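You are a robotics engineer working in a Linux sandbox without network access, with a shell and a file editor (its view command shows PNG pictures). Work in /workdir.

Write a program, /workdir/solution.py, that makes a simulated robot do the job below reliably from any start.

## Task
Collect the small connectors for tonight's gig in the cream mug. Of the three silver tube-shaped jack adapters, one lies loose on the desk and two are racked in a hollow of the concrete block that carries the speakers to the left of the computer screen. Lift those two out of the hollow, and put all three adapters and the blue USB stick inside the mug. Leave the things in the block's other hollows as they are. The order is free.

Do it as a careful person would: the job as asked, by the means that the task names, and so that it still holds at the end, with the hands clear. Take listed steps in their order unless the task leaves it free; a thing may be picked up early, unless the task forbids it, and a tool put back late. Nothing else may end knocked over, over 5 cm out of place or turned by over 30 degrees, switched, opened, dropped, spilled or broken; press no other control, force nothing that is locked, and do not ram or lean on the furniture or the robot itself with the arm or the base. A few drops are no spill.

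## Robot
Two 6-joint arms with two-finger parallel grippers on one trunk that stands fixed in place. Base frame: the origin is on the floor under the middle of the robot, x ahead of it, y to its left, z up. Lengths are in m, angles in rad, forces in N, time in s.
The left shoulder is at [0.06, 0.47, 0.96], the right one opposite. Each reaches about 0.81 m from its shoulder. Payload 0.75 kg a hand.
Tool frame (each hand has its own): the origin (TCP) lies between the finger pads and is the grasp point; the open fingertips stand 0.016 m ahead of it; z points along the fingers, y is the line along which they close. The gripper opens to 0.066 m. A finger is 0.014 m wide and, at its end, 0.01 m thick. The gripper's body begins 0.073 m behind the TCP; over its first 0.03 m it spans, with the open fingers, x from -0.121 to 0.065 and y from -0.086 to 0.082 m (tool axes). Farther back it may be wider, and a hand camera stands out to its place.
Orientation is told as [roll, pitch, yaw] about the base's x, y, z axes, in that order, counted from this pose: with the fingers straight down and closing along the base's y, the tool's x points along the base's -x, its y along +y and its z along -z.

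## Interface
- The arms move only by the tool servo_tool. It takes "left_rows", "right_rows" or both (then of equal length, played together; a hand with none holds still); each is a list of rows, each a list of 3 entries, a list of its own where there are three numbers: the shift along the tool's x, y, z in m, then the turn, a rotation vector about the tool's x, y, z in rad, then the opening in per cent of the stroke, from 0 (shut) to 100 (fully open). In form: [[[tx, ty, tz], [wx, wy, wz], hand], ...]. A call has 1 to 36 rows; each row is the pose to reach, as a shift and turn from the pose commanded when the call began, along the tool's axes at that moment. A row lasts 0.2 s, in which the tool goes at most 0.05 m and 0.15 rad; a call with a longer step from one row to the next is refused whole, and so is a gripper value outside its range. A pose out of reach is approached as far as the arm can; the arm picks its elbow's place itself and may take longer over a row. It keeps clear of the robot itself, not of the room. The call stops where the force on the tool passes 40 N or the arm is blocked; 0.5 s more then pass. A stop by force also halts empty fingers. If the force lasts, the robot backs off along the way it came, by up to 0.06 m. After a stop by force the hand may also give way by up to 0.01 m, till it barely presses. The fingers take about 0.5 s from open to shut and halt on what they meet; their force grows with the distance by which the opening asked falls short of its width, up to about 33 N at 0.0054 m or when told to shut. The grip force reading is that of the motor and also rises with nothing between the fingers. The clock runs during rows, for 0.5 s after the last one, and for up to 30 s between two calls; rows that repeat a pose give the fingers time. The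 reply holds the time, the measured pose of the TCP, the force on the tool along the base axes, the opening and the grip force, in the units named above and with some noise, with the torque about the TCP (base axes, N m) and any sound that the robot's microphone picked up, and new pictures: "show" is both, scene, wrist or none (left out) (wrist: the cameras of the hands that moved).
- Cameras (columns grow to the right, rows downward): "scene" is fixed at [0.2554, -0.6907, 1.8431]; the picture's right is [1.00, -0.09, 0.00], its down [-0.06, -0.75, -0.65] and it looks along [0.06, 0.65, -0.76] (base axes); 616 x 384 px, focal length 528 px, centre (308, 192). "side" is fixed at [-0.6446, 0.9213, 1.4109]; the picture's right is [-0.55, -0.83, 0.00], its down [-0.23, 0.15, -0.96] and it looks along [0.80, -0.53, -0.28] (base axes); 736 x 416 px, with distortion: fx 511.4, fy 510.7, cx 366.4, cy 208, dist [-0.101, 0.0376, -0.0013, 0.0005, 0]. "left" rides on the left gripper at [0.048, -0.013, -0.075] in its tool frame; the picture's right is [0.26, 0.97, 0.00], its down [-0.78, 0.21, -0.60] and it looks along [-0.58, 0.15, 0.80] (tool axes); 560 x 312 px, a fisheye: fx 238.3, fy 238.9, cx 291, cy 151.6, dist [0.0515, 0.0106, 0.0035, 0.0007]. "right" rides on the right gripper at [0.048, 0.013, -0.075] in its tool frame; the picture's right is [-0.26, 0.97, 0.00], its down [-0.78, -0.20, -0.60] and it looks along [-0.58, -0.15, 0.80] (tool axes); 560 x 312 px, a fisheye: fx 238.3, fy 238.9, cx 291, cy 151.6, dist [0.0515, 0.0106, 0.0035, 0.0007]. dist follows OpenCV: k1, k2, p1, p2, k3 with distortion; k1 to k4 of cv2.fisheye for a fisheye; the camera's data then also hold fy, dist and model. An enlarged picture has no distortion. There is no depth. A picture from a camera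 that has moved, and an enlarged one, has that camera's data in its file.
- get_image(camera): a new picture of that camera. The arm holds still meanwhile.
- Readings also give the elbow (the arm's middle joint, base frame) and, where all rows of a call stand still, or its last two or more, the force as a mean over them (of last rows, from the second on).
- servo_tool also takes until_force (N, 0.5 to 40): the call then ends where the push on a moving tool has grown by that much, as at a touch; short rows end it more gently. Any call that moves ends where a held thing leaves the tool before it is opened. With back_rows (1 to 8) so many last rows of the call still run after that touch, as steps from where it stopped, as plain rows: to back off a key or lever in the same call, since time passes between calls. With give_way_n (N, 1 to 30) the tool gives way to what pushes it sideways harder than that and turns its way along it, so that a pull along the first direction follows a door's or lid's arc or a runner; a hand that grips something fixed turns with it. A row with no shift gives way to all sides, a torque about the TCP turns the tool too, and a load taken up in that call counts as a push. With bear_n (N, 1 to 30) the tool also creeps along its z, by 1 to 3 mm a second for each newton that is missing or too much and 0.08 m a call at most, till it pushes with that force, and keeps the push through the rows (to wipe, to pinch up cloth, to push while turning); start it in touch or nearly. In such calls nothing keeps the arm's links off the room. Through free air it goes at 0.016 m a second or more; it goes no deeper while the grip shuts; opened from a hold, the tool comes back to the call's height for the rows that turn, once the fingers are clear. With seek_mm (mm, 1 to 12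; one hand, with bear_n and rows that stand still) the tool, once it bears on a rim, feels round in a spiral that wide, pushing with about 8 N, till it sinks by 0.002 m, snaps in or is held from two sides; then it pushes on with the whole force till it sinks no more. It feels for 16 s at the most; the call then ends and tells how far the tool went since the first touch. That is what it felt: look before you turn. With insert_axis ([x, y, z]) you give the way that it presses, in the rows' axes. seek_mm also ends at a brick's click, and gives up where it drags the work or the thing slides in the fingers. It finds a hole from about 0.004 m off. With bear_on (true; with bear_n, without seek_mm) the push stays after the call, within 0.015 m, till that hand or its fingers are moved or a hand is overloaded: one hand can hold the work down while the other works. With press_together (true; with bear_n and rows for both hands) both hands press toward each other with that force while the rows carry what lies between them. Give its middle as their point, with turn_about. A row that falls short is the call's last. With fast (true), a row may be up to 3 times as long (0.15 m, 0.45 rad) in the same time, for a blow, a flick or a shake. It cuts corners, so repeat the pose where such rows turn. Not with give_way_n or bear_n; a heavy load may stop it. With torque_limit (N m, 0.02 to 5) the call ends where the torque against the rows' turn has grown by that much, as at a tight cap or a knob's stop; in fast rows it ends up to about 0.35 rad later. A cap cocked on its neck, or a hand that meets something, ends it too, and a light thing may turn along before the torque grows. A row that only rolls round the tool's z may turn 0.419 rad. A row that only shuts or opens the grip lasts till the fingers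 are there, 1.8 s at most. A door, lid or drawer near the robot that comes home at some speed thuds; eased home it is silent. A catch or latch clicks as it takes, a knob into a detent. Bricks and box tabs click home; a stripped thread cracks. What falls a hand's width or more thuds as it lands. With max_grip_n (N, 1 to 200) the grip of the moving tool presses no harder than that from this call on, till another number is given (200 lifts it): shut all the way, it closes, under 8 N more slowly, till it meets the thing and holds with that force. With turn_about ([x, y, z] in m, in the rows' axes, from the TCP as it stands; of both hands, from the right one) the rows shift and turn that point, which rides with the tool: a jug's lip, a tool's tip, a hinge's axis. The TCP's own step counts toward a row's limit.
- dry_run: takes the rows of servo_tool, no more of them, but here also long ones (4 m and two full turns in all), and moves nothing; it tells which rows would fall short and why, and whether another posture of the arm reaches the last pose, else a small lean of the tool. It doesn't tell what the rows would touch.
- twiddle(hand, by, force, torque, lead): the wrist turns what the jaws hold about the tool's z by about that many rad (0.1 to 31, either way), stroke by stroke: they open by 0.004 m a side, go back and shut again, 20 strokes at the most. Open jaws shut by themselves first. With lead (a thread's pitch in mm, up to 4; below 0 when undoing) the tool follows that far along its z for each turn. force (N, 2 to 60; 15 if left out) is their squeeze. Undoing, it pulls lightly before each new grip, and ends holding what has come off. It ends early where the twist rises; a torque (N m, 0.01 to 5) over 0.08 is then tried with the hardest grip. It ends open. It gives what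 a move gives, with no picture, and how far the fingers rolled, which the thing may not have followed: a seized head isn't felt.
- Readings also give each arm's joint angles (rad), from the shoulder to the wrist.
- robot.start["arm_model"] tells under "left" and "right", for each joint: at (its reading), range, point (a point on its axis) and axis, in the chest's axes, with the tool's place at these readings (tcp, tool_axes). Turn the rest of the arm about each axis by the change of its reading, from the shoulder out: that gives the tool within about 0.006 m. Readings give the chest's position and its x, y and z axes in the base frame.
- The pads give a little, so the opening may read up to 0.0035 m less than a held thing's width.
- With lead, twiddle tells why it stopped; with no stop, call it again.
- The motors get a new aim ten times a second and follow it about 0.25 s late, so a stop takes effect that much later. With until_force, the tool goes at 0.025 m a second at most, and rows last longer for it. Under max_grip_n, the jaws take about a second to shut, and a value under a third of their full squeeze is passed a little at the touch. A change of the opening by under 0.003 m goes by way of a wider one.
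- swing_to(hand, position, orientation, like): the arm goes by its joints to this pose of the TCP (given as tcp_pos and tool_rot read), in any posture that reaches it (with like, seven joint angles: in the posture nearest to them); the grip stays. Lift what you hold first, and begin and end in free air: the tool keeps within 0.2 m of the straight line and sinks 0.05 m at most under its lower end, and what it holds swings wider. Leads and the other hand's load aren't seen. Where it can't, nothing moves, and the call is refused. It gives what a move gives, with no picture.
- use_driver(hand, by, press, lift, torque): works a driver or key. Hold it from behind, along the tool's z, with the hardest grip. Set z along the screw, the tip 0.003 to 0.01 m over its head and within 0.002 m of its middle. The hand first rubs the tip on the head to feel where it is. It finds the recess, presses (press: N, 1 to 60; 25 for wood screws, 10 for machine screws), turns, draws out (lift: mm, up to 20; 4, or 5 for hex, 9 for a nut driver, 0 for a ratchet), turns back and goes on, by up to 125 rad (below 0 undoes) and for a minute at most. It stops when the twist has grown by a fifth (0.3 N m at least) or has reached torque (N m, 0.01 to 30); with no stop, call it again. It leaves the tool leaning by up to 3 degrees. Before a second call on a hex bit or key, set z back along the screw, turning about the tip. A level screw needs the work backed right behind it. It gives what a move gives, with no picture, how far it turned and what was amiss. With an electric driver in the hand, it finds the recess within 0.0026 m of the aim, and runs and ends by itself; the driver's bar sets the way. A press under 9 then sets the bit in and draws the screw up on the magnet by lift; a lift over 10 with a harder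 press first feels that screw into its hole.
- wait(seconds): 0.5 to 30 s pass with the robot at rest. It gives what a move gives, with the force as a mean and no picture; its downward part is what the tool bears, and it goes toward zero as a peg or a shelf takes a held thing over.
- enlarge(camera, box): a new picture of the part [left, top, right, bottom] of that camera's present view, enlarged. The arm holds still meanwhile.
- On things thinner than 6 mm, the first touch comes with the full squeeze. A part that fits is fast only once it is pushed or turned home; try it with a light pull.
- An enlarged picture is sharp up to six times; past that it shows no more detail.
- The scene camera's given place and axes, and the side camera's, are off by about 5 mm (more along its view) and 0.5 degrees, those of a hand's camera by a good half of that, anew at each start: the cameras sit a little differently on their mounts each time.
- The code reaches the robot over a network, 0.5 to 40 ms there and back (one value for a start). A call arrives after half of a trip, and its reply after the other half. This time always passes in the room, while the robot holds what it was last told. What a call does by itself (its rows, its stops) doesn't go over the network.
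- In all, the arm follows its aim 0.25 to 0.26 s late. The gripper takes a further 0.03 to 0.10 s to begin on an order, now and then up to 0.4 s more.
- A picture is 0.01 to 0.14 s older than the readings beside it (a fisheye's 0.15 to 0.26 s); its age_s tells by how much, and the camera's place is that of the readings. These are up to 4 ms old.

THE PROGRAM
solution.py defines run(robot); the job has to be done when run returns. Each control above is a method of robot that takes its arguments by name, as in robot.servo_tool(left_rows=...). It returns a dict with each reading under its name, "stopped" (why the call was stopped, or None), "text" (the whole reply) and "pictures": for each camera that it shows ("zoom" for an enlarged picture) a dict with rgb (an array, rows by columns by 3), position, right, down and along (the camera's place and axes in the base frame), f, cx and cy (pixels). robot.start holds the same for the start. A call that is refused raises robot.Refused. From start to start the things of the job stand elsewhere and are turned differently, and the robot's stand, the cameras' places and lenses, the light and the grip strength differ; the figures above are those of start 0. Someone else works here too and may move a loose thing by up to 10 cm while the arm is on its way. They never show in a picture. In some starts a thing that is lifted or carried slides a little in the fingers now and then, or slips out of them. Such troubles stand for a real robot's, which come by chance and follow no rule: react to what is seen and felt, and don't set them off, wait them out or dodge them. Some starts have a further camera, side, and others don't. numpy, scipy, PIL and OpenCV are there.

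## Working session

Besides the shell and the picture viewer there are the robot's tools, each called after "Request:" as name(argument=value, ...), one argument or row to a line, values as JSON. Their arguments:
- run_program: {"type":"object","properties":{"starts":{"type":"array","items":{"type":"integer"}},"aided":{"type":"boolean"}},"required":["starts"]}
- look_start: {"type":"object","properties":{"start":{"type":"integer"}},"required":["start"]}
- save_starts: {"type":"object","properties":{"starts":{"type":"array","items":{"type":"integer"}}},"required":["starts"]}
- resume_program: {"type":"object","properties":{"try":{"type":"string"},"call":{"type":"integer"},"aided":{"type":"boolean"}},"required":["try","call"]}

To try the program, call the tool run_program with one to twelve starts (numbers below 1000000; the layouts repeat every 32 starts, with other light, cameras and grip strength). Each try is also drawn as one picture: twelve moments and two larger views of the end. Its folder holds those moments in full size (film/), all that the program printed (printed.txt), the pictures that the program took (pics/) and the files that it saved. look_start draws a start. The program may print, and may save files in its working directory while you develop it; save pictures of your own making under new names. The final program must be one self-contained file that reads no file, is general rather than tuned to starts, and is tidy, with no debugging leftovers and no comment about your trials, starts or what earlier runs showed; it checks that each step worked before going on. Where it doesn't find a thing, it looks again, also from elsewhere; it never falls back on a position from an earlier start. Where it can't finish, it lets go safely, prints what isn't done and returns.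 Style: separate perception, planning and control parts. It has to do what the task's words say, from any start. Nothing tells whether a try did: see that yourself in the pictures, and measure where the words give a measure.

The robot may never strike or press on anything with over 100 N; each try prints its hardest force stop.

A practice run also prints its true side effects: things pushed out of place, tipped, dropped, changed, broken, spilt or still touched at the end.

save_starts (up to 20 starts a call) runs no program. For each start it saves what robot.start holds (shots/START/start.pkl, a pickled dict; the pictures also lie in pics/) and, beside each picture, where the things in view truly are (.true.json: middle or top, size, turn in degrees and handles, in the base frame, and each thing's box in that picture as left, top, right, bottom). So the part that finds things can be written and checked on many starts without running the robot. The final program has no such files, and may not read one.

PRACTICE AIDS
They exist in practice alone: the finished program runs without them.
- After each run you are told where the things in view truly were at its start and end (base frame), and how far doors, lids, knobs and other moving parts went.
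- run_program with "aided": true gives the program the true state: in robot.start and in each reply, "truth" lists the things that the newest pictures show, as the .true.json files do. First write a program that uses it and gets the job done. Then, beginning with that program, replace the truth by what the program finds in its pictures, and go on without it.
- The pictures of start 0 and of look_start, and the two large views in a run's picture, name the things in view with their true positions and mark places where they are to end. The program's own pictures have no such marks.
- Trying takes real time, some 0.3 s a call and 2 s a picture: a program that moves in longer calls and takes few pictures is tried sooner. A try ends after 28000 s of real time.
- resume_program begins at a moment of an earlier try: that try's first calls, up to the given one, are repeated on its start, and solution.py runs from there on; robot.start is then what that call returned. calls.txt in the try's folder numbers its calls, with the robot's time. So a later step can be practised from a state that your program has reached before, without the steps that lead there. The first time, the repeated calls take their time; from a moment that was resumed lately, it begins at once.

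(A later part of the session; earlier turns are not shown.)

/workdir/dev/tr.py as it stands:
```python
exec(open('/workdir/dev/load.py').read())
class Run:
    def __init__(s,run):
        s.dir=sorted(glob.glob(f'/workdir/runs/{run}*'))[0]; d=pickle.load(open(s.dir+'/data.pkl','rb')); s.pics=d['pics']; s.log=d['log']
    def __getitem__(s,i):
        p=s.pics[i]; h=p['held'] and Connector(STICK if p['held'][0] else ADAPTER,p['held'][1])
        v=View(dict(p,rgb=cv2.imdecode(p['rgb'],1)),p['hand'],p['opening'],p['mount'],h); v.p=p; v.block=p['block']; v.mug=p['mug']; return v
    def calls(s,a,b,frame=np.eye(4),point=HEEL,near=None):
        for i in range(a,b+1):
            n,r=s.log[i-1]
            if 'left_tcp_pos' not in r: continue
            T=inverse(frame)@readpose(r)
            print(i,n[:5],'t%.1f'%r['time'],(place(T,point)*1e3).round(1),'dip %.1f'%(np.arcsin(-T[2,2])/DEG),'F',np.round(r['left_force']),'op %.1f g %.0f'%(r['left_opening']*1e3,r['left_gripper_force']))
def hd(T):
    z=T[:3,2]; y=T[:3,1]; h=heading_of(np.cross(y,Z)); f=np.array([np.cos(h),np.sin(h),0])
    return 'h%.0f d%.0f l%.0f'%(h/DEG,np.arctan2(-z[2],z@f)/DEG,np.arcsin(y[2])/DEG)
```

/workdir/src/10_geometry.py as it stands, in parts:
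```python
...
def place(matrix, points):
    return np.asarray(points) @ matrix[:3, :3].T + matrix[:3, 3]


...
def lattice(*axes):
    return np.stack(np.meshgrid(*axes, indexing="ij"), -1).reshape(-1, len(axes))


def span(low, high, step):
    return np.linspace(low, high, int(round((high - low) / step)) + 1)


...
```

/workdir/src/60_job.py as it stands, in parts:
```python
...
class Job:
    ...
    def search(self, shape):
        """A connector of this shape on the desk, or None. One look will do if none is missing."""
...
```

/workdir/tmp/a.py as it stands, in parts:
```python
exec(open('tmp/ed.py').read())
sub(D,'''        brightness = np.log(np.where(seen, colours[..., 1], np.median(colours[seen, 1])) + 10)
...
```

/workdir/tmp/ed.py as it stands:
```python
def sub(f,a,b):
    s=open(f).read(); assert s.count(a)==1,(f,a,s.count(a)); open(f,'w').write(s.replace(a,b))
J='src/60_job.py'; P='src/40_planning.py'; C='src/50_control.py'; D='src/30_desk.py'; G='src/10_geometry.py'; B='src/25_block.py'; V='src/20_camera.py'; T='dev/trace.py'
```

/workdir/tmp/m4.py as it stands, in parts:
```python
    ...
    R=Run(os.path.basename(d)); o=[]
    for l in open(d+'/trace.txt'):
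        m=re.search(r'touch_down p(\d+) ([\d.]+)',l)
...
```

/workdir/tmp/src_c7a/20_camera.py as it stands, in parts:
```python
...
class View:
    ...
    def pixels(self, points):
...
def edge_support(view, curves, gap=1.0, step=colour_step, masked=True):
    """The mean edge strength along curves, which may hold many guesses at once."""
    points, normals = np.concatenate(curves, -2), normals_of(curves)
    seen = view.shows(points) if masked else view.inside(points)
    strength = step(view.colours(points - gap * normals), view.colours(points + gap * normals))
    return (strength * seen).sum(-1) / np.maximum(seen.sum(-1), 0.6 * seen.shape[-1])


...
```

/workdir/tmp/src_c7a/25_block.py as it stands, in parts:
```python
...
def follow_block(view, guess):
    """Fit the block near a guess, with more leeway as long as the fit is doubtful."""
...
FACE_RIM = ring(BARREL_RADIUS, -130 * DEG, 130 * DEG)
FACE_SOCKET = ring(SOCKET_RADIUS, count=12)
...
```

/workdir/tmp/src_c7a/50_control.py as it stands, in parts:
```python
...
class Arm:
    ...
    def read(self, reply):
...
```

```bash
cd /workdir && sed -n 50,92p src/25_block.py; sed -n 150,196p src/10_geometry.py; cat dev/mklab.py
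```

```text
        pixels = view.pixels(place(plane, lattice([0], sideways, heights))).reshape(len(sideways), -1, 2)
        match = cv2.matchTemplate(view.colours(pixels, brightness), template, cv2.TM_CCOEFF_NORMED)
        seen = cv2.matchTemplate(view.shows(pixels).astype(np.float32), 0 * template + 1, cv2.TM_CCORR)
        match[seen < 0.8 * template.size] = 0
        i, j = np.unravel_index(match.argmax(), match.shape)
        guess = plane @ pose([0, sideways[i] - across[0], heights[j] - up[0]])
        if np.linalg.norm(guess[:3, 3] - SHOULDER["left"]) < 0.85:
            guesses.append((match.max(), guess))
    guesses.sort(key=lambda pair: -pair[0])
    return max((fit_block(view, guess, 0.02) for _, guess in guesses[:4]), key=lambda fit: fit[1], default=(None, 0))


FACE_RIM = ring(BARREL_RADIUS, -130 * DEG, 130 * DEG)
FACE_SOCKET = ring(SOCKET_RADIUS, count=12)


def find_barrel_faces(views):
    """The blunt ends of adapters in the hollow: (merit, middle in the block's frame), best first.

    Each view carries the block's pose as it showed from there.
    """
    places = lattice(span(-0.02, 0.135, 0.002), span(-0.035, 0.035, 0.0005), AXIS_HEIGHT + span(-0.0005, 0.0005, 0.0005))

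    def curves(view, centres):
        return [view.pixels(place(view.block, centres[..., None, :] + shape)) for shape in (FACE_RIM, FACE_SOCKET)]

    supports, discs, seen = [], [], 0
    for view in views:
        gap = 0.0005 * view.focal[0] / np.linalg.norm(view.block[:3, 3] - view.camera[:3, 3])
        rim, socket = curves(view, places)
        supports.append(0.75 * edge_support(view, [rim], gap, rising_step) + 0.25 * edge_support(view, [socket], gap))
        seen += np.minimum(view.shows(rim).mean(1) / 0.6, 1)
        discs.append((socket.mean(1), np.linalg.norm(rim[:, 0] - socket.mean(1), axis=1)))
    supports, faces = np.array(supports), []
    for _ in range(3):
        merit = supports.sum(0) / np.maximum(seen, 2)
        best = merit.argmax()
        change, _ = fit_outline(views, lambda view, change: curves(view, places[best] + change)[:1],
                                [0.01, 0.002, 0.0004], (0.005, 0.003, 0.002), rising_step)
        faces.append((merit[best], places[best] + change))
        for support, (middles, radii) in zip(supports, discs):
            support[np.linalg.norm(middles - middles[best], axis=1) < 0.8 * radii[best]] = 0
    return faces
    rest = (turn(heading * Z) @ turn((lean + bend) * Y)).T @ tool[:3, :3]
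    return np.array([-heading, lean - crank, bend + crank, -np.arctan2(rest[1, 2], rest[0, 2]),
                     np.arccos(np.clip(rest[2, 2], -1, 1)), -np.arctan2(rest[2, 1], -rest[2, 0])])


# --- the hand (tool frame) ---------------------------------------------------

STROKE = 0.066
TIP = np.array([0.0, 0.0, 0.016])           # midway between the fingertips
HEEL = TIP + 0.007 * X                      # the tips' edge on the camera's side
CAMERA = np.array([0.048, -0.013, -0.075])
FREE_SIGHT = unit(np.array([-0.27, 0.06, 0.96]))    # the middle of what it sees past the fingers
HAND_BODY = np.vstack([
    box_points((-0.022, -0.082, -0.103), (0.022, 0.082, -0.073), 0.02),     # the fingers' rail
    box_points((-0.121, -0.025, -0.135), (-0.03, 0.025, -0.09), 0.02),      # the bracket
    box_points((0.02, -0.028, -0.095), (0.066, 0.002, -0.068), 0.02),       # the camera
    *[circle(0.038, -back, 10) for back in (0.12, 0.15, 0.18, 0.21)]])      # the wrist
FINGER = np.vstack([        # the room that a finger needs, with y counted from its inner face
    box_points((-0.007, 0, -0.016), (0.007, 0.01, 0.016), (0.02, 0.03, 0.003)),
    box_points((-0.0083, 0, -0.021), (0.0083, 0.0163, -0.016), (0.02, 0.03, 0.003)),
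    box_points((-0.0183, 0, -0.042), (0.0156, 0.0242, -0.021), (0.02, 0.03, 0.003)),
    box_points((-0.028, 0, -0.073), (0.027, 0.028, -0.042), (0.02, 0.03, 0.016))])


def fingers(opening):
    return np.vstack([(FINGER + opening / 2 * Y) * [1, side, 1] for side in (1, -1)])


def hand_points(opening):
    return np.vstack([fingers(opening), HAND_BODY])


def finger_edge(back, opening, finger, camera_side, outer):
    """Points on one of the four long edges that a finger shows, so far back from its tip."""
    back = np.asarray(back, float)
    x = 0.0093 + 0.195 * back if camera_side else -0.0007 - 0.365 * back
    y = 0.0003 + 0.442 * back if outer else -0.0002 + 0.098 * back
    return TIP + np.column_stack([x, finger * (opening / 2 + y), -back])


def finger_hull(opening, finger):
    """Points round all that a finger hides."""
    back = span(0, 0.054, 0.003)
    edges = [finger_edge(back, opening, finger, *kind) for kind in itertools.product((True, False), repeat=2)]
    root = lattice((-0.0272, 0.0275), (0.007, 0.017, 0.027), (-0.045, -0.05, -0.055))
    foot = lattice((-0.0237, 0.0183), (0.008, 0.027), (-0.062, -0.071))
    return np.vstack(edges + [(np.vstack([root, foot]) + opening / 2 * Y) * [1, finger, 1]])
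# mklab.py RUN PIC script.py : builds solution.py that restores the state of that picture and runs lab(job)
import sys,os
exec(open('/workdir/dev/tr.py').read())
R=Run(sys.argv[1]); p=R.pics[int(sys.argv[2])]
L=lambda a:None if a is None else np.round(a,6).tolist()
s=f'''
def run(robot):
    global SPY,JOB
    SPY=Spy(robot); JOB=job=Job(SPY)
    job.eyes.mount=np.array({L(p['mount'])}); job.room=Room(np.array({L(p['block'])}))
    mug={L(p['mug'])}
    if mug: job.room.mug=np.array(mug); job.mug_known=True
    held={(bool(p['held'][0]),L(p['held'][1])) if p['held'] else None}
    if held: job.arm.held=Connector(STICK if held[0] else ADAPTER,np.array(held[1])); job.arm.grip=0.0
    try: lab(job)
    finally:
        open('trace.txt','w').write('\\n'.join(LOG)+'\\n'); pickle.dump(dict(pics=SPY.pics,log=SPY.log),open('data.pkl','wb'))
'''
open('/workdir/tmp/labrun.py','w').write(s)
os.system(f'/workdir/mk.sh dev/trace.py {sys.argv[3]} tmp/labrun.py')
print('picture was call',p['call'],R.dir)
```

```bash
cd /workdir && cat > tmp/m.py <<'E'
exec(open('dev/tr.py').read())
ims=[]
for run,idx in (('037_start184',(18,19)),('037_start185',(18,21)),('037_start187',(None,None))):
    R=Run(run)
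    if idx[0] is None:
        k=[i for i,p in enumerate(R.pics) if p['tag']=='take_barrel']; idx=k[0],k[1]
    for i in idx: ims.append(cv2.resize((255*(R[i].rgb/255)**.7).astype(np.uint8)[:200,100:460],None,fx=1.5,fy=1.5))
cv2.imwrite('tmp/z.png',np.vstack([np.hstack(ims[0::2]),np.hstack(ims[1::2])])[...,::-1])
E
python3 tmp/m.py
```

```text
(no output)
```

View /workdir/tmp/z.png

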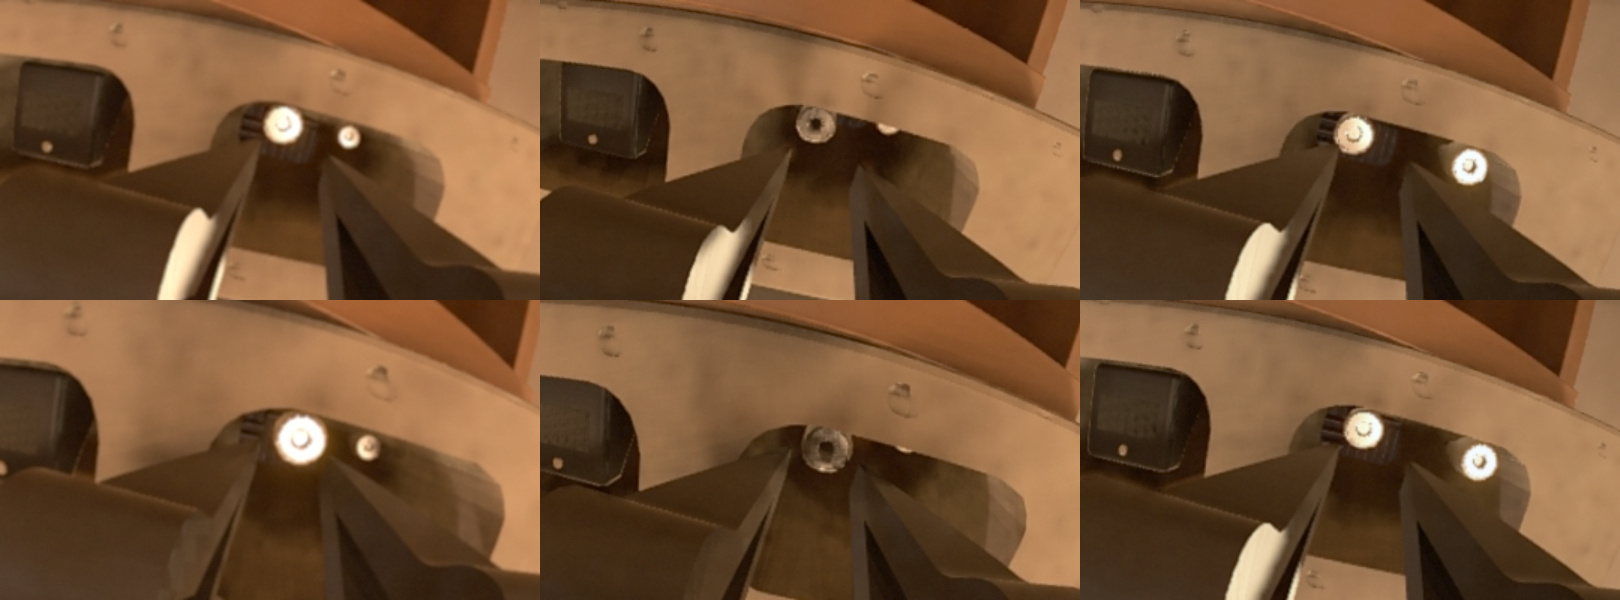

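```bash
cd /workdir && cat > tmp/e.py <<'E'
exec(open('tmp/ed.py').read())
sub(B,'''def find_barrel_faces(views):''','''def face_curves(view, middles):
    """The rim and the socket of barrel faces. The view carries the block's pose as it showed from there."""
    return [view.pixels(place(view.block, middles[..., None, :] + shape)) for shape in (FACE_RIM, FACE_SOCKET)]


def face_support(view, rim, socket):
    gap = 0.0005 * view.focal[0] / np.linalg.norm(view.block[:3, 3] - view.camera[:3, 3])
    return 0.75 * edge_support(view, [rim], gap, rising_step) + 0.25 * edge_support(view, [socket], gap)


def shows_face(view, face):
    """Whether a picture shows a barrel's face about where it was."""
    middles = face + lattice(span(-0.004, 0.004, 0.002), *[span(-0.003, 0.003, 0.0005)] * 2)
    return face_support(view, *face_curves(view, middles)).max() > 0.35


def find_barrel_faces(views):''')
sub(B,'''    """The blunt ends of adapters in the hollow: (merit, middle in the block's frame), best first.

    Each view carries the block's pose as it showed from there.
    """
''','''    """The blunt ends of adapters in the hollow: (merit, middle in the block's frame), best first."""
''')
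sub(B,'''
    def curves(view, centres):
        return [view.pixels(place(view.block, centres[..., None, :] + shape)) for shape in (FACE_RIM, FACE_SOCKET)]

''','')
sub(B,'''        gap = 0.0005 * view.focal[0] / np.linalg.norm(view.block[:3, 3] - view.camera[:3, 3])
        rim, socket = curves(view, places)
        supports.append(0.75 * edge_support(view, [rim], gap, rising_step) + 0.25 * edge_support(view, [socket], gap))
''','''        rim, socket = face_curves(view, places)
        supports.append(face_support(view, rim, socket))
''')
sub(B,'lambda view, change: curves(view,','lambda view, change: face_curves(view,')
E
python3 tmp/e.py; cat > tmp/m.py <<'E'
exec(open('dev/tr.py').read())
import os,re
for d in sorted(glob.glob('runs/03[3-7]*')):
    R=Run(os.path.basename(d)); faces=None; o=[]
    for l in open(d+'/trace.txt'):
        if 'find_barrel_faces' in l: faces=[np.array(list(map(float,p.split())))/1e3 for m,p in re.findall(r'(0\.\d\d)\[([-\d. ]+)\]',l) if float(m)>.42]
        m=re.search(r' grip p(\d+)',l)
        if m and faces and len(faces)==2:
            v=R[int(m[1])]; v.block=follow_block(v,v.block)[0]
            for f in sorted(faces,key=lambda f:f[1]):
                mid=f+lattice(span(-0.004, 0.004, 0.002), *[span(-0.003, 0.003, 0.0005)] * 2)
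                o.append('%.2f'%face_support(v,*face_curves(v,mid)).max())
            faces=None
    print(d[5:],*o,end=' | ')
E
python3 tmp/m.py
```

```text
033_start1 0.68 0.69 | 033_start16 0.67 0.68 | 033_start52 0.71 0.68 | 034_start1 0.56 0.72 | 034_start101 0.71 0.78 | 034_start104 0.71 0.78 | 034_start113 0.71 0.78 | 034_start116 0.52 0.77 | 034_start122 0.69 0.76 | 035_start131 0.71 0.78 0.75 0.73 | 035_start134 0.60 0.76 | 035_start139 0.70 0.77 | 036_start167 0.70 0.75 | 036_start169 0.71 0.78 | 036_start170 0.69 0.76 | 036_start172 0.52 0.78 | 036_start173 0.71 0.76 | 036_start174 0.69 0.75 | 036_start175 0.72 0.78 | 036_start178 0.69 0.77 | 037_start179 0.69 0.75 | 037_start181 0.70 0.77 | 037_start182 0.71 0.78 | 037_start183 0.72 0.79 | 037_start184 0.69 0.14 | 037_start185 0.64 0.09 | 037_start187 0.72 0.78 | 037_start188 0.69 0.75 | 
```

```bash
cd /workdir && wc -l src/*.py && cat mk.sh && cat tmp/ed.py
```

```text
  303 src/10_geometry.py
  171 src/20_camera.py
  100 src/25_block.py
  195 src/30_desk.py
  371 src/40_planning.py
  203 src/50_control.py
  402 src/60_job.py
 1745 total
#!/bin/sh
# mk.sh [dev files...]: build solution.py
cd /workdir; cat src/*.py "$@" > solution.py; python3 -c "import solution" && rm -rf __pycache__
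def sub(f,a,b):
    s=open(f).read(); assert s.count(a)==1,(f,a,s.count(a)); open(f,'w').write(s.replace(a,b))
J='src/60_job.py'; P='src/40_planning.py'; C='src/50_control.py'; D='src/30_desk.py'; G='src/10_geometry.py'; B='src/25_block.py'; V='src/20_camera.py'; T='dev/trace.py'
```

```bash
cd /workdir && cat src/60_job.py
```

```text
# =============================================================================
# The job
# =============================================================================

PARKED = pose((0.2, -0.55, 1.15), FINGERS_DOWN)
CALIBRATION_POSES = [pose((0.3, 0.55, 1.1), pointing(heading * DEG, dip * DEG))
                     for heading, dip in ((55, 28), (75, 40), (30, 60))]
SURVEY_POSES = [pose(position, pointing(heading * DEG, 25 * DEG)) for position, heading in
                (((0.33, 0.25, 1.08), 10), ((0.33, 0.45, 1.08), 15), ((0.3, 0.1, 1.1), 25), ((0.33, 0.65, 1.1), 10))]
DESK_SPOTS = (      # in the workplace's frame: ahead, left, and the side to look from
    (-0.15, -0.19, 0), (-0.17, -0.03, 0), (-0.06, -0.13, 0.5), (-0.18, -0.33, 0), (-0.06, -0.28, -0.5),
    (-0.15, -0.19, 0.9), (-0.15, -0.19, -0.9))
HOLLOW_VIEWPOINTS = ((-0.06, 0.038, 0.03), (-0.06, -0.033, 0.03), (-0.055, 0.0, 0.02))
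HOOK_STROKES = (    # aside, lower
    (0, 0), (0, 0.0015), (0.003, 0.0015), (-0.003, 0.0015), (0, 0.003), (0.005, 0.003), (-0.005, 0.003))
SIGHT_DEPTH = 0.038     # with the fingers deeper in, the camera is too close to the block
MOST_TRIES = 5


class Job:
    def __init__(self, robot):
        self.robot = robot
        self.arm = Arm(robot, "left")
        self.eyes = Eyes(robot, self.arm)
        self.room = None
        self.mug_known = False
        self.way_out = None
        self.wanted = {ADAPTER: 3, STICK: 1}
        self.strokes = list(HOOK_STROKES)

    # --- the order of work ---------------------------------------------------

    def run(self):
        preparations = self.park_other_arm, self.calibrate, self.locate_block, self.locate_mug
        if all(self.persist(step) for step in preparations):
            self.collect()
        if self.arm.held:
            self.persist(self.put_down)
        self.persist(self.stand_clear)
        missing = [f"{count} x {shape.name}" for shape, count in self.wanted.items() if count]
        print("Not seen to go into the mug: " + ", ".join(missing) if missing else "All four connectors are in the mug.")

    def collect(self):
        """Empty the hollow and the desk; go round again for what has gone astray."""
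        sources = [self.fetch_racked] + [functools.partial(self.fetch_loose, shape) for shape in self.wanted]
        for _ in range(3):
            for fetch in sources:
                for _ in range(MOST_TRIES):
                    self.persist(fetch)
                    if not self.arm.held:
                        break
                    self.persist(self.deliver if is_square(self.arm.held.shape, self.arm.opening) else self.put_down)
                    if self.arm.held:
                        return
            if not any(self.wanted.values()):
                return

    def persist(self, step):
        """Try a step until it works, and tell whether it did."""
        for _ in range(MOST_TRIES):
            try:
                step()
                return True
            except (Setback, self.robot.Refused) as setback:
                print(f"Setback: {setback}")
                with contextlib.suppress(Setback, self.robot.Refused):
                    self.back_out()
        return False

    def back_out(self):
        if self.way_out:
            self.way_out()
            self.way_out = None

    def go(self, target):
        self.back_out()
        self.arm.travel(target, self.room)

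    def grip(self, connector, frame=np.eye(4)):
        """Shut the fingers on a connector whose pose is given in that frame."""
        before = self.arm.opening
        if not self.arm.feels_something():
            self.arm.set_opening(before)
            raise Setback(f"the fingers did not get the {connector.shape.name}")
        self.arm.held = as_held(connector, inverse(frame) @ self.arm.tool, self.arm.opening)

    # --- getting ready, and ending -------------------------------------------

    def park_other_arm(self):
        Arm(self.robot, "right").travel(PARKED)

    def calibrate(self):
        for tool in CALIBRATION_POSES:
            self.arm.travel(tool)
            self.arm.set_opening(STROKE)
            self.eyes.mount = np.eye(4)
            round_tips = lattice((-0.015, 0.015), (-0.04, 0.04), (0, -0.015))
            views = [self.eyes.look(), self.eyes.look_closely(place(self.arm.tool, TIP + round_tips))]
            self.arm.set_opening(0.022)
            views.append(self.eyes.look_closely(place(self.arm.tool, TIP + 0.6 * round_tips)))
            self.eyes.mount, merit = find_mount(views)
            if merit > 0.55:
                return
        raise Setback("the camera does not make out the fingers")

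    def locate_block(self):
        for tool in SURVEY_POSES:
            self.arm.travel(tool)
            self.arm.set_opening(STROKE)
            block, merit = find_block(self.eyes.look())
            if merit > 0.6:
                self.room = Room(block)
                return
        raise Setback("the concrete block was not found")

    def put_down(self):
        """Lay what the hand holds on a free part of the desk."""
        self.back_out()
        if self.arm.held:
            hand = self.arm.hand()
            tool = plan_put_down(self.room, self.arm.tool, hand)
            self.go(stand_off(tool, hand))
            self.way_out = self.rise
            self.arm.move(backed_up_to(tool, hand, self.room.desk + 0.02), 0.1, 0.003)
            self.arm.touch_down(0.06)
            self.arm.release(self.arm.opening + 0.015)

    def stand_clear(self):
        self.go(SURVEY_POSES[0])

    # --- the hollow ----------------------------------------------------------

    def fetch_racked(self):
        """Take an adapter out of the hollow; if another lies too deep, pull that one forward with it."""
        while self.wanted[ADAPTER]:
            near, deep = [], []
            for face in self.look_into_hollow():
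                (near if plan_barrel_grasp(self.room, face) else deep).append(face)
            if not self.arm.held:
                if not near + deep:
                    return
                face = near[0] if near else deep.pop(0)
                if deep and self.strokes and face[0] < -0.75 * HOOK_OVERHANG:
                    grasp = plan_hook_grasp(self.room, face)
                else:
                    grasp = plan_barrel_grasp(self.room, face) or plan_barrel_grasp(self.room, face, 0.003, 0)
                if grasp is None:
                    print("An adapter lies too deep in the hollow for the fingers.")
                    return
                self.take_barrel(face, grasp)
            if not (deep and self.strokes):
                return
            if is_hook(self.arm.held):
                self.pull_forward(deep[0])
            else:
                self.lay_at_edge()

    def sight_block(self):
        block, merit = follow_block(self.eyes.look(), self.room.block)
        if merit < 0.6:
            raise Setback("the block's hollows were not recognised")
        self.room.block = block

    def steer(self, target, within=0.001):
        """Bring the hand to a pose in the block's frame, by eye."""
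        for _ in range(3):
            self.arm.move(self.room.block @ target, 0.025)
            if place(target, HEEL)[0] > SIGHT_DEPTH:
                return
            self.sight_block()
            if np.linalg.norm(place(self.arm.tool, TIP) - place(self.room.block @ target, TIP)) < within:
                return

    def in_block_frame(self):
        return inverse(self.room.block) @ self.arm.tool

    def draw_back(self, depth=-0.05):
        """Lift the fingers a little and draw them straight back until the heel is at that depth."""
        here = self.in_block_frame()
        way = place(here, HEEL)[0] - depth
        if way > 0:
            self.arm.move(self.room.block @ shifted(here, (-min(way, 0.006), 0, 0.002)), within=0.003)
            self.arm.move(self.room.block @ shifted(here, (-way, 0, 0.005)), within=0.003)

    def leave_hollow(self):
        """Draw the hand out and to the right, so that an adapter is not carried over the recorder's buttons."""
        here = self.in_block_frame()
        if self.arm.held and place(here, HEEL)[0] > -0.03:
            self.draw_back(WAY_OUT[0, 0])
            height = place(here, HEEL)[2] + 0.005
            self.arm.move(self.room.block @ pose(np.r_[WAY_OUT[0], height], here[:3, :3]) @ pose(-HEEL), within=0.0015)
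        else:
            self.draw_back()
        self.arm.move(self.room.block @ hand_at(np.r_[WAY_OUT[1], 0.025], 20 * DEG), 0.2, 0.01)

    def look_into_hollow(self):
        """The faces of the adapters in the hollow, those nearest to the way out first."""
        if self.way_out == self.leave_hollow:
            self.draw_back()
        else:
            self.go(self.room.block @ hand_at((-0.13, 0, 0.05), 25 * DEG))
            self.sight_block()
            self.way_out = self.leave_hollow
        if not self.arm.held:
            self.arm.set_opening(STROKE)
        views = []
        for heel in HOLLOW_VIEWPOINTS:
            self.arm.move(self.room.block @ hand_at(heel, 20 * DEG), 0.1, 0.004)
            self.sight_block()
            views.append(self.eyes.look_closely(place(self.room.block, 1.15 * MOUTHS[0])))
            views[-1].block = self.room.block
        faces = [face for merit, face in find_barrel_faces(views) if merit > 0.42]
        return sorted(faces, key=lambda face: face[0] + face[1] / 2)

    def enter(self, target, lead, stops):
        """Steer along the hollow to just above a pose, halting with the leading point at these depths.

        The way begins a little nearer to the middle, away from the mouth's edge.
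        """
        above, (depth, aside, _) = raised(target, self.arm.hand()), place(target, lead)
        for stop in stops + [depth]:
            inwards = np.clip(-aside, -0.003, 0.003) if stop == stops[0] else 0
            self.steer(shifted(above, (stop - depth, inwards, 0)), 0.002)

    def take_barrel(self, face, grasp):
        self.arm.set_opening(grasp.opening)
        self.enter(grasp.tool, HEEL, [min(face[0], 0) - 0.012] + [face[0] - 0.008] * int(face[0] > 0.018))
        self.arm.press(self.room.block @ shifted(grasp.tool, -AMPLE_GAP * Z))
        self.grip(Connector(ADAPTER, pose(np.r_[face[:2], AXIS_HEIGHT])), self.room.block)

    def lay_at_edge(self):
        """Lay the held adapter in the mouth with its barrel overhanging, to be taken again from below."""
        down = pose((-HOOK_OVERHANG, 0, AXIS_HEIGHT)) @ inverse(self.arm.held.pose)
        self.arm.move(self.room.block @ shifted(self.in_block_frame(), 0.003 * Z), within=0.002)
        self.steer(shifted(down, 0.003 * Z))
        self.arm.press(self.room.block @ shifted(down, -0.001 * Z))
        self.arm.release(0.022)

    def pull_forward(self, face):
        """Hook the held adapter's pin behind the barrel with this face, and pull."""
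        held = self.arm.held
        stroke = plan_hook_stroke(self.room, held, self.arm.opening, face, *self.strokes.pop(0))
        if stroke is None:
            self.strokes.clear()
            return
        over, down, drawn = stroke
        self.arm.move(self.room.block @ shifted(self.in_block_frame(), 0.006 * Z), within=0.003)
        self.enter(over, held.at(ADAPTER.length), [0.02, face[0] - 0.005])
        self.arm.press(self.room.block @ down)
        self.arm.press(self.room.block @ drawn, 0.025)
        self.arm.move(self.room.block @ shifted(drawn, 0.009 * Z), within=0.002)

    # --- the desk ------------------------------------------------------------

    def desk_views(self, spots):
        """Look at these spots of the desk one after the other: yields the spot and the picture."""
        for ahead, left, side in spots:
            spot = self.room.spot(ahead, left)
            tool = plan_view(self.room, spot, side)
            if tool is not None:
                self.go(tool)
                if not self.arm.held:
                    self.arm.set_opening(STROKE)
                yield spot, self.eyes.look()

    def search(self, shape):
        """A connector of this shape on the desk, or None. One look will do if none is missing."""
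        self.locate_mug()
        for spot, view in self.desk_views(DESK_SPOTS if self.wanted[shape] else DESK_SPOTS[:1]):
            self.note_mug(view)
            for merit, guess in find_connectors(view, shape, spot, 0.16, 0.0015, count=4):
                if merit > 0.3 and self.room.on_desk(guess.points()) and self.room.in_sight(view.camera[:3, 3], guess.middle()):
                    zoom = self.eyes.look_closely(guess.middle() + circle(0.06))
                    merit, found = find_connectors(zoom, shape, guess.middle() - shape.height / 2 * Z, 0.012, 0.001)[0]
                    if merit > 0.45:
                        return with_plug(zoom, found) if shape.blue else found
        return None

    def sight_connector(self, view, connector, desk, reach):
        """The connector as this picture shows it, lying on a desk at that level."""
        middle, camera = connector.middle(), view.camera[:3, 3]
        level = desk + connector.shape.height / 2
        around = camera + (middle - camera) * (level - camera[2]) / (middle[2] - camera[2])
        merit, found = find_again(view, connector.shape, np.r_[around[:2], desk], reach, heading_of(connector.pose[:3, 0]))
        if merit < 0.3:
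            raise Setback(f"the {connector.shape.name} is not where it was")
        return found

    def fetch_loose(self, shape):
        connector = None if self.arm.held else self.search(shape)
        if connector is None:
            return
        desk = connector.pose[2, 3] - shape.height / 2
        for last in (False, False, True):
            self.locate_mug()
            grasp = plan_desk_grasp(self.room, connector)
            hand = hand_points(grasp.opening)
            self.go(stand_off(connector.pose @ grasp.tool, hand))
            view = self.eyes.look()
            connector = self.sight_connector(view, connector, desk, 0.035)
            self.note_mug(view)
            gap = approach_gap(self.room, connector.pose @ grasp.tool, hand)
            if gap > min(grasp.gap - 0.004, 0.006) and (self.mug_known or last):
                break
        else:
            raise Setback(f"the hand has no room at the {shape.name}")
        self.arm.set_opening(grasp.opening)
        self.way_out = self.rise
        for height in (0.06, 0.025):
            self.arm.move(backed_up_to(connector.pose @ grasp.tool, hand, desk + height), 0.08, 0.002)
            connector = self.sight_connector(self.eyes.look(), connector, desk, 0.015)
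        level = desk + 0.014
        for tolerance in (0.004, 0.005, 0.007):
            self.arm.move(backed_up_to(connector.pose @ grasp.tool, hand, level), within=0.001)
            desk = self.arm.touch_down(0.05)
            connector = self.sight_connector(self.eyes.look(), connector, desk, 0.012)
            miss = place(inverse(connector.pose), place(self.arm.tool, TIP)) - place(grasp.tool, TIP)
            if np.abs(miss[:2]).max() < tolerance:
                break
            level = desk + 0.005
            self.arm.move(backed_up_to(self.arm.tool, hand, level), within=0.003)
        else:
            raise Setback(f"the fingers did not get round the {shape.name}")
        lean = abs(self.arm.tool[2, 1])
        if lean * grasp.opening > 0.005:    # the lower finger of a leaning hand leaves the desk as it closes
            self.arm.set_opening((grasp.opening + shape.width) / 2)
            self.arm.touch_down(0.03)
        self.arm.press(backed(self.arm.tool, -0.001 - lean * (self.arm.opening - shape.width)))
        self.grip(connector)

    def rise(self):
        """Draw back along the fingers to the height for travel."""
        self.arm.move(backed_up_to(self.arm.tool, self.arm.hand(), self.room.desk + TRAVEL_HEIGHT), 0.1, 0.005)

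    # --- the mug -------------------------------------------------------------

    def locate_mug(self):
        """Find the mug and its handle, unless they are known."""
        if self.mug_known:
            return
        for spot, view in self.desk_views(DESK_SPOTS):
            mug, merit = find_mug(view, spot, 0.2, 0.04)
            if merit > 0.2:
                foot = np.r_[mug[:2, 3], spot[2]]
                tool = plan_view(self.room, foot + 0.04 * Z)
                if tool is not None:
                    self.go(tool)
                    view = self.eyes.look()
                    mug, merit = find_mug(view, foot, 0.12, 0.04)
            if merit > 0.45:
                self.room.mug, self.mug_known = with_handle(view, mug), True
                return
        raise Setback("the mug was not found")

    def note_mug(self, view, reach=0.13):
        """Follow the mug if the picture shows it, and tell whether it does. Moved far, it may have turned too."""
        mug, merit = find_mug(view, self.room.mug[:3, 3], reach)
        if merit > 0.42:
            shift = mug[:3, 3] - self.room.mug[:3, 3]
            self.room.mug = shifted(self.room.mug, shift)
            self.mug_known &= np.linalg.norm(shift[:2]) < 0.04
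        return merit > 0.42

    def sight_mug(self, reach):
        if not (self.note_mug(self.eyes.look(), reach) and self.mug_known):
            self.mug_known = False
            raise Setback("the mug is not where it was")

    def deliver(self):
        """Lower the held connector into the mug and let it go there."""
        self.back_out()
        held = self.arm.held
        if not held:
            return
        self.locate_mug()
        opening = max(self.arm.opening, held.shape.width) + RELEASE_PLAY
        hand = np.vstack([hand_points(opening), held.points()])
        entry = plan_release(self.room, hand, held, self.arm.joints)
        self.go(release_way(self.room.mug, entry, hand)[0])
        self.sight_mug(0.13)
        self.way_out = self.rise
        self.arm.move(release_way(self.room.mug, entry, hand)[1], 0.08, 0.002)
        self.sight_mug(0.02)
        _, over, inside = release_way(self.room.mug, entry, hand)
        self.arm.move(over, within=0.001)
        self.way_out = functools.partial(self.arm.move, shifted(over, 0.02 * Z), 0.1, 0.005)
        self.arm.move(inside, within=0.002)
        if np.linalg.norm(self.arm.tool[:3, 3] - inside[:3, 3]) > 0.007:
            raise Setback("the hand did not get into the mug")
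        self.arm.release(opening)
        self.back_out()
        if self.arm.feels_something():
            self.arm.held = held
            raise Setback(f"the {held.shape.name} is still in the fingers")
        self.wanted[held.shape] = max(self.wanted[held.shape] - 1, 0)
        print(f"A {held.shape.name} is in the mug.")


def run(robot):
    Job(robot).run()
```

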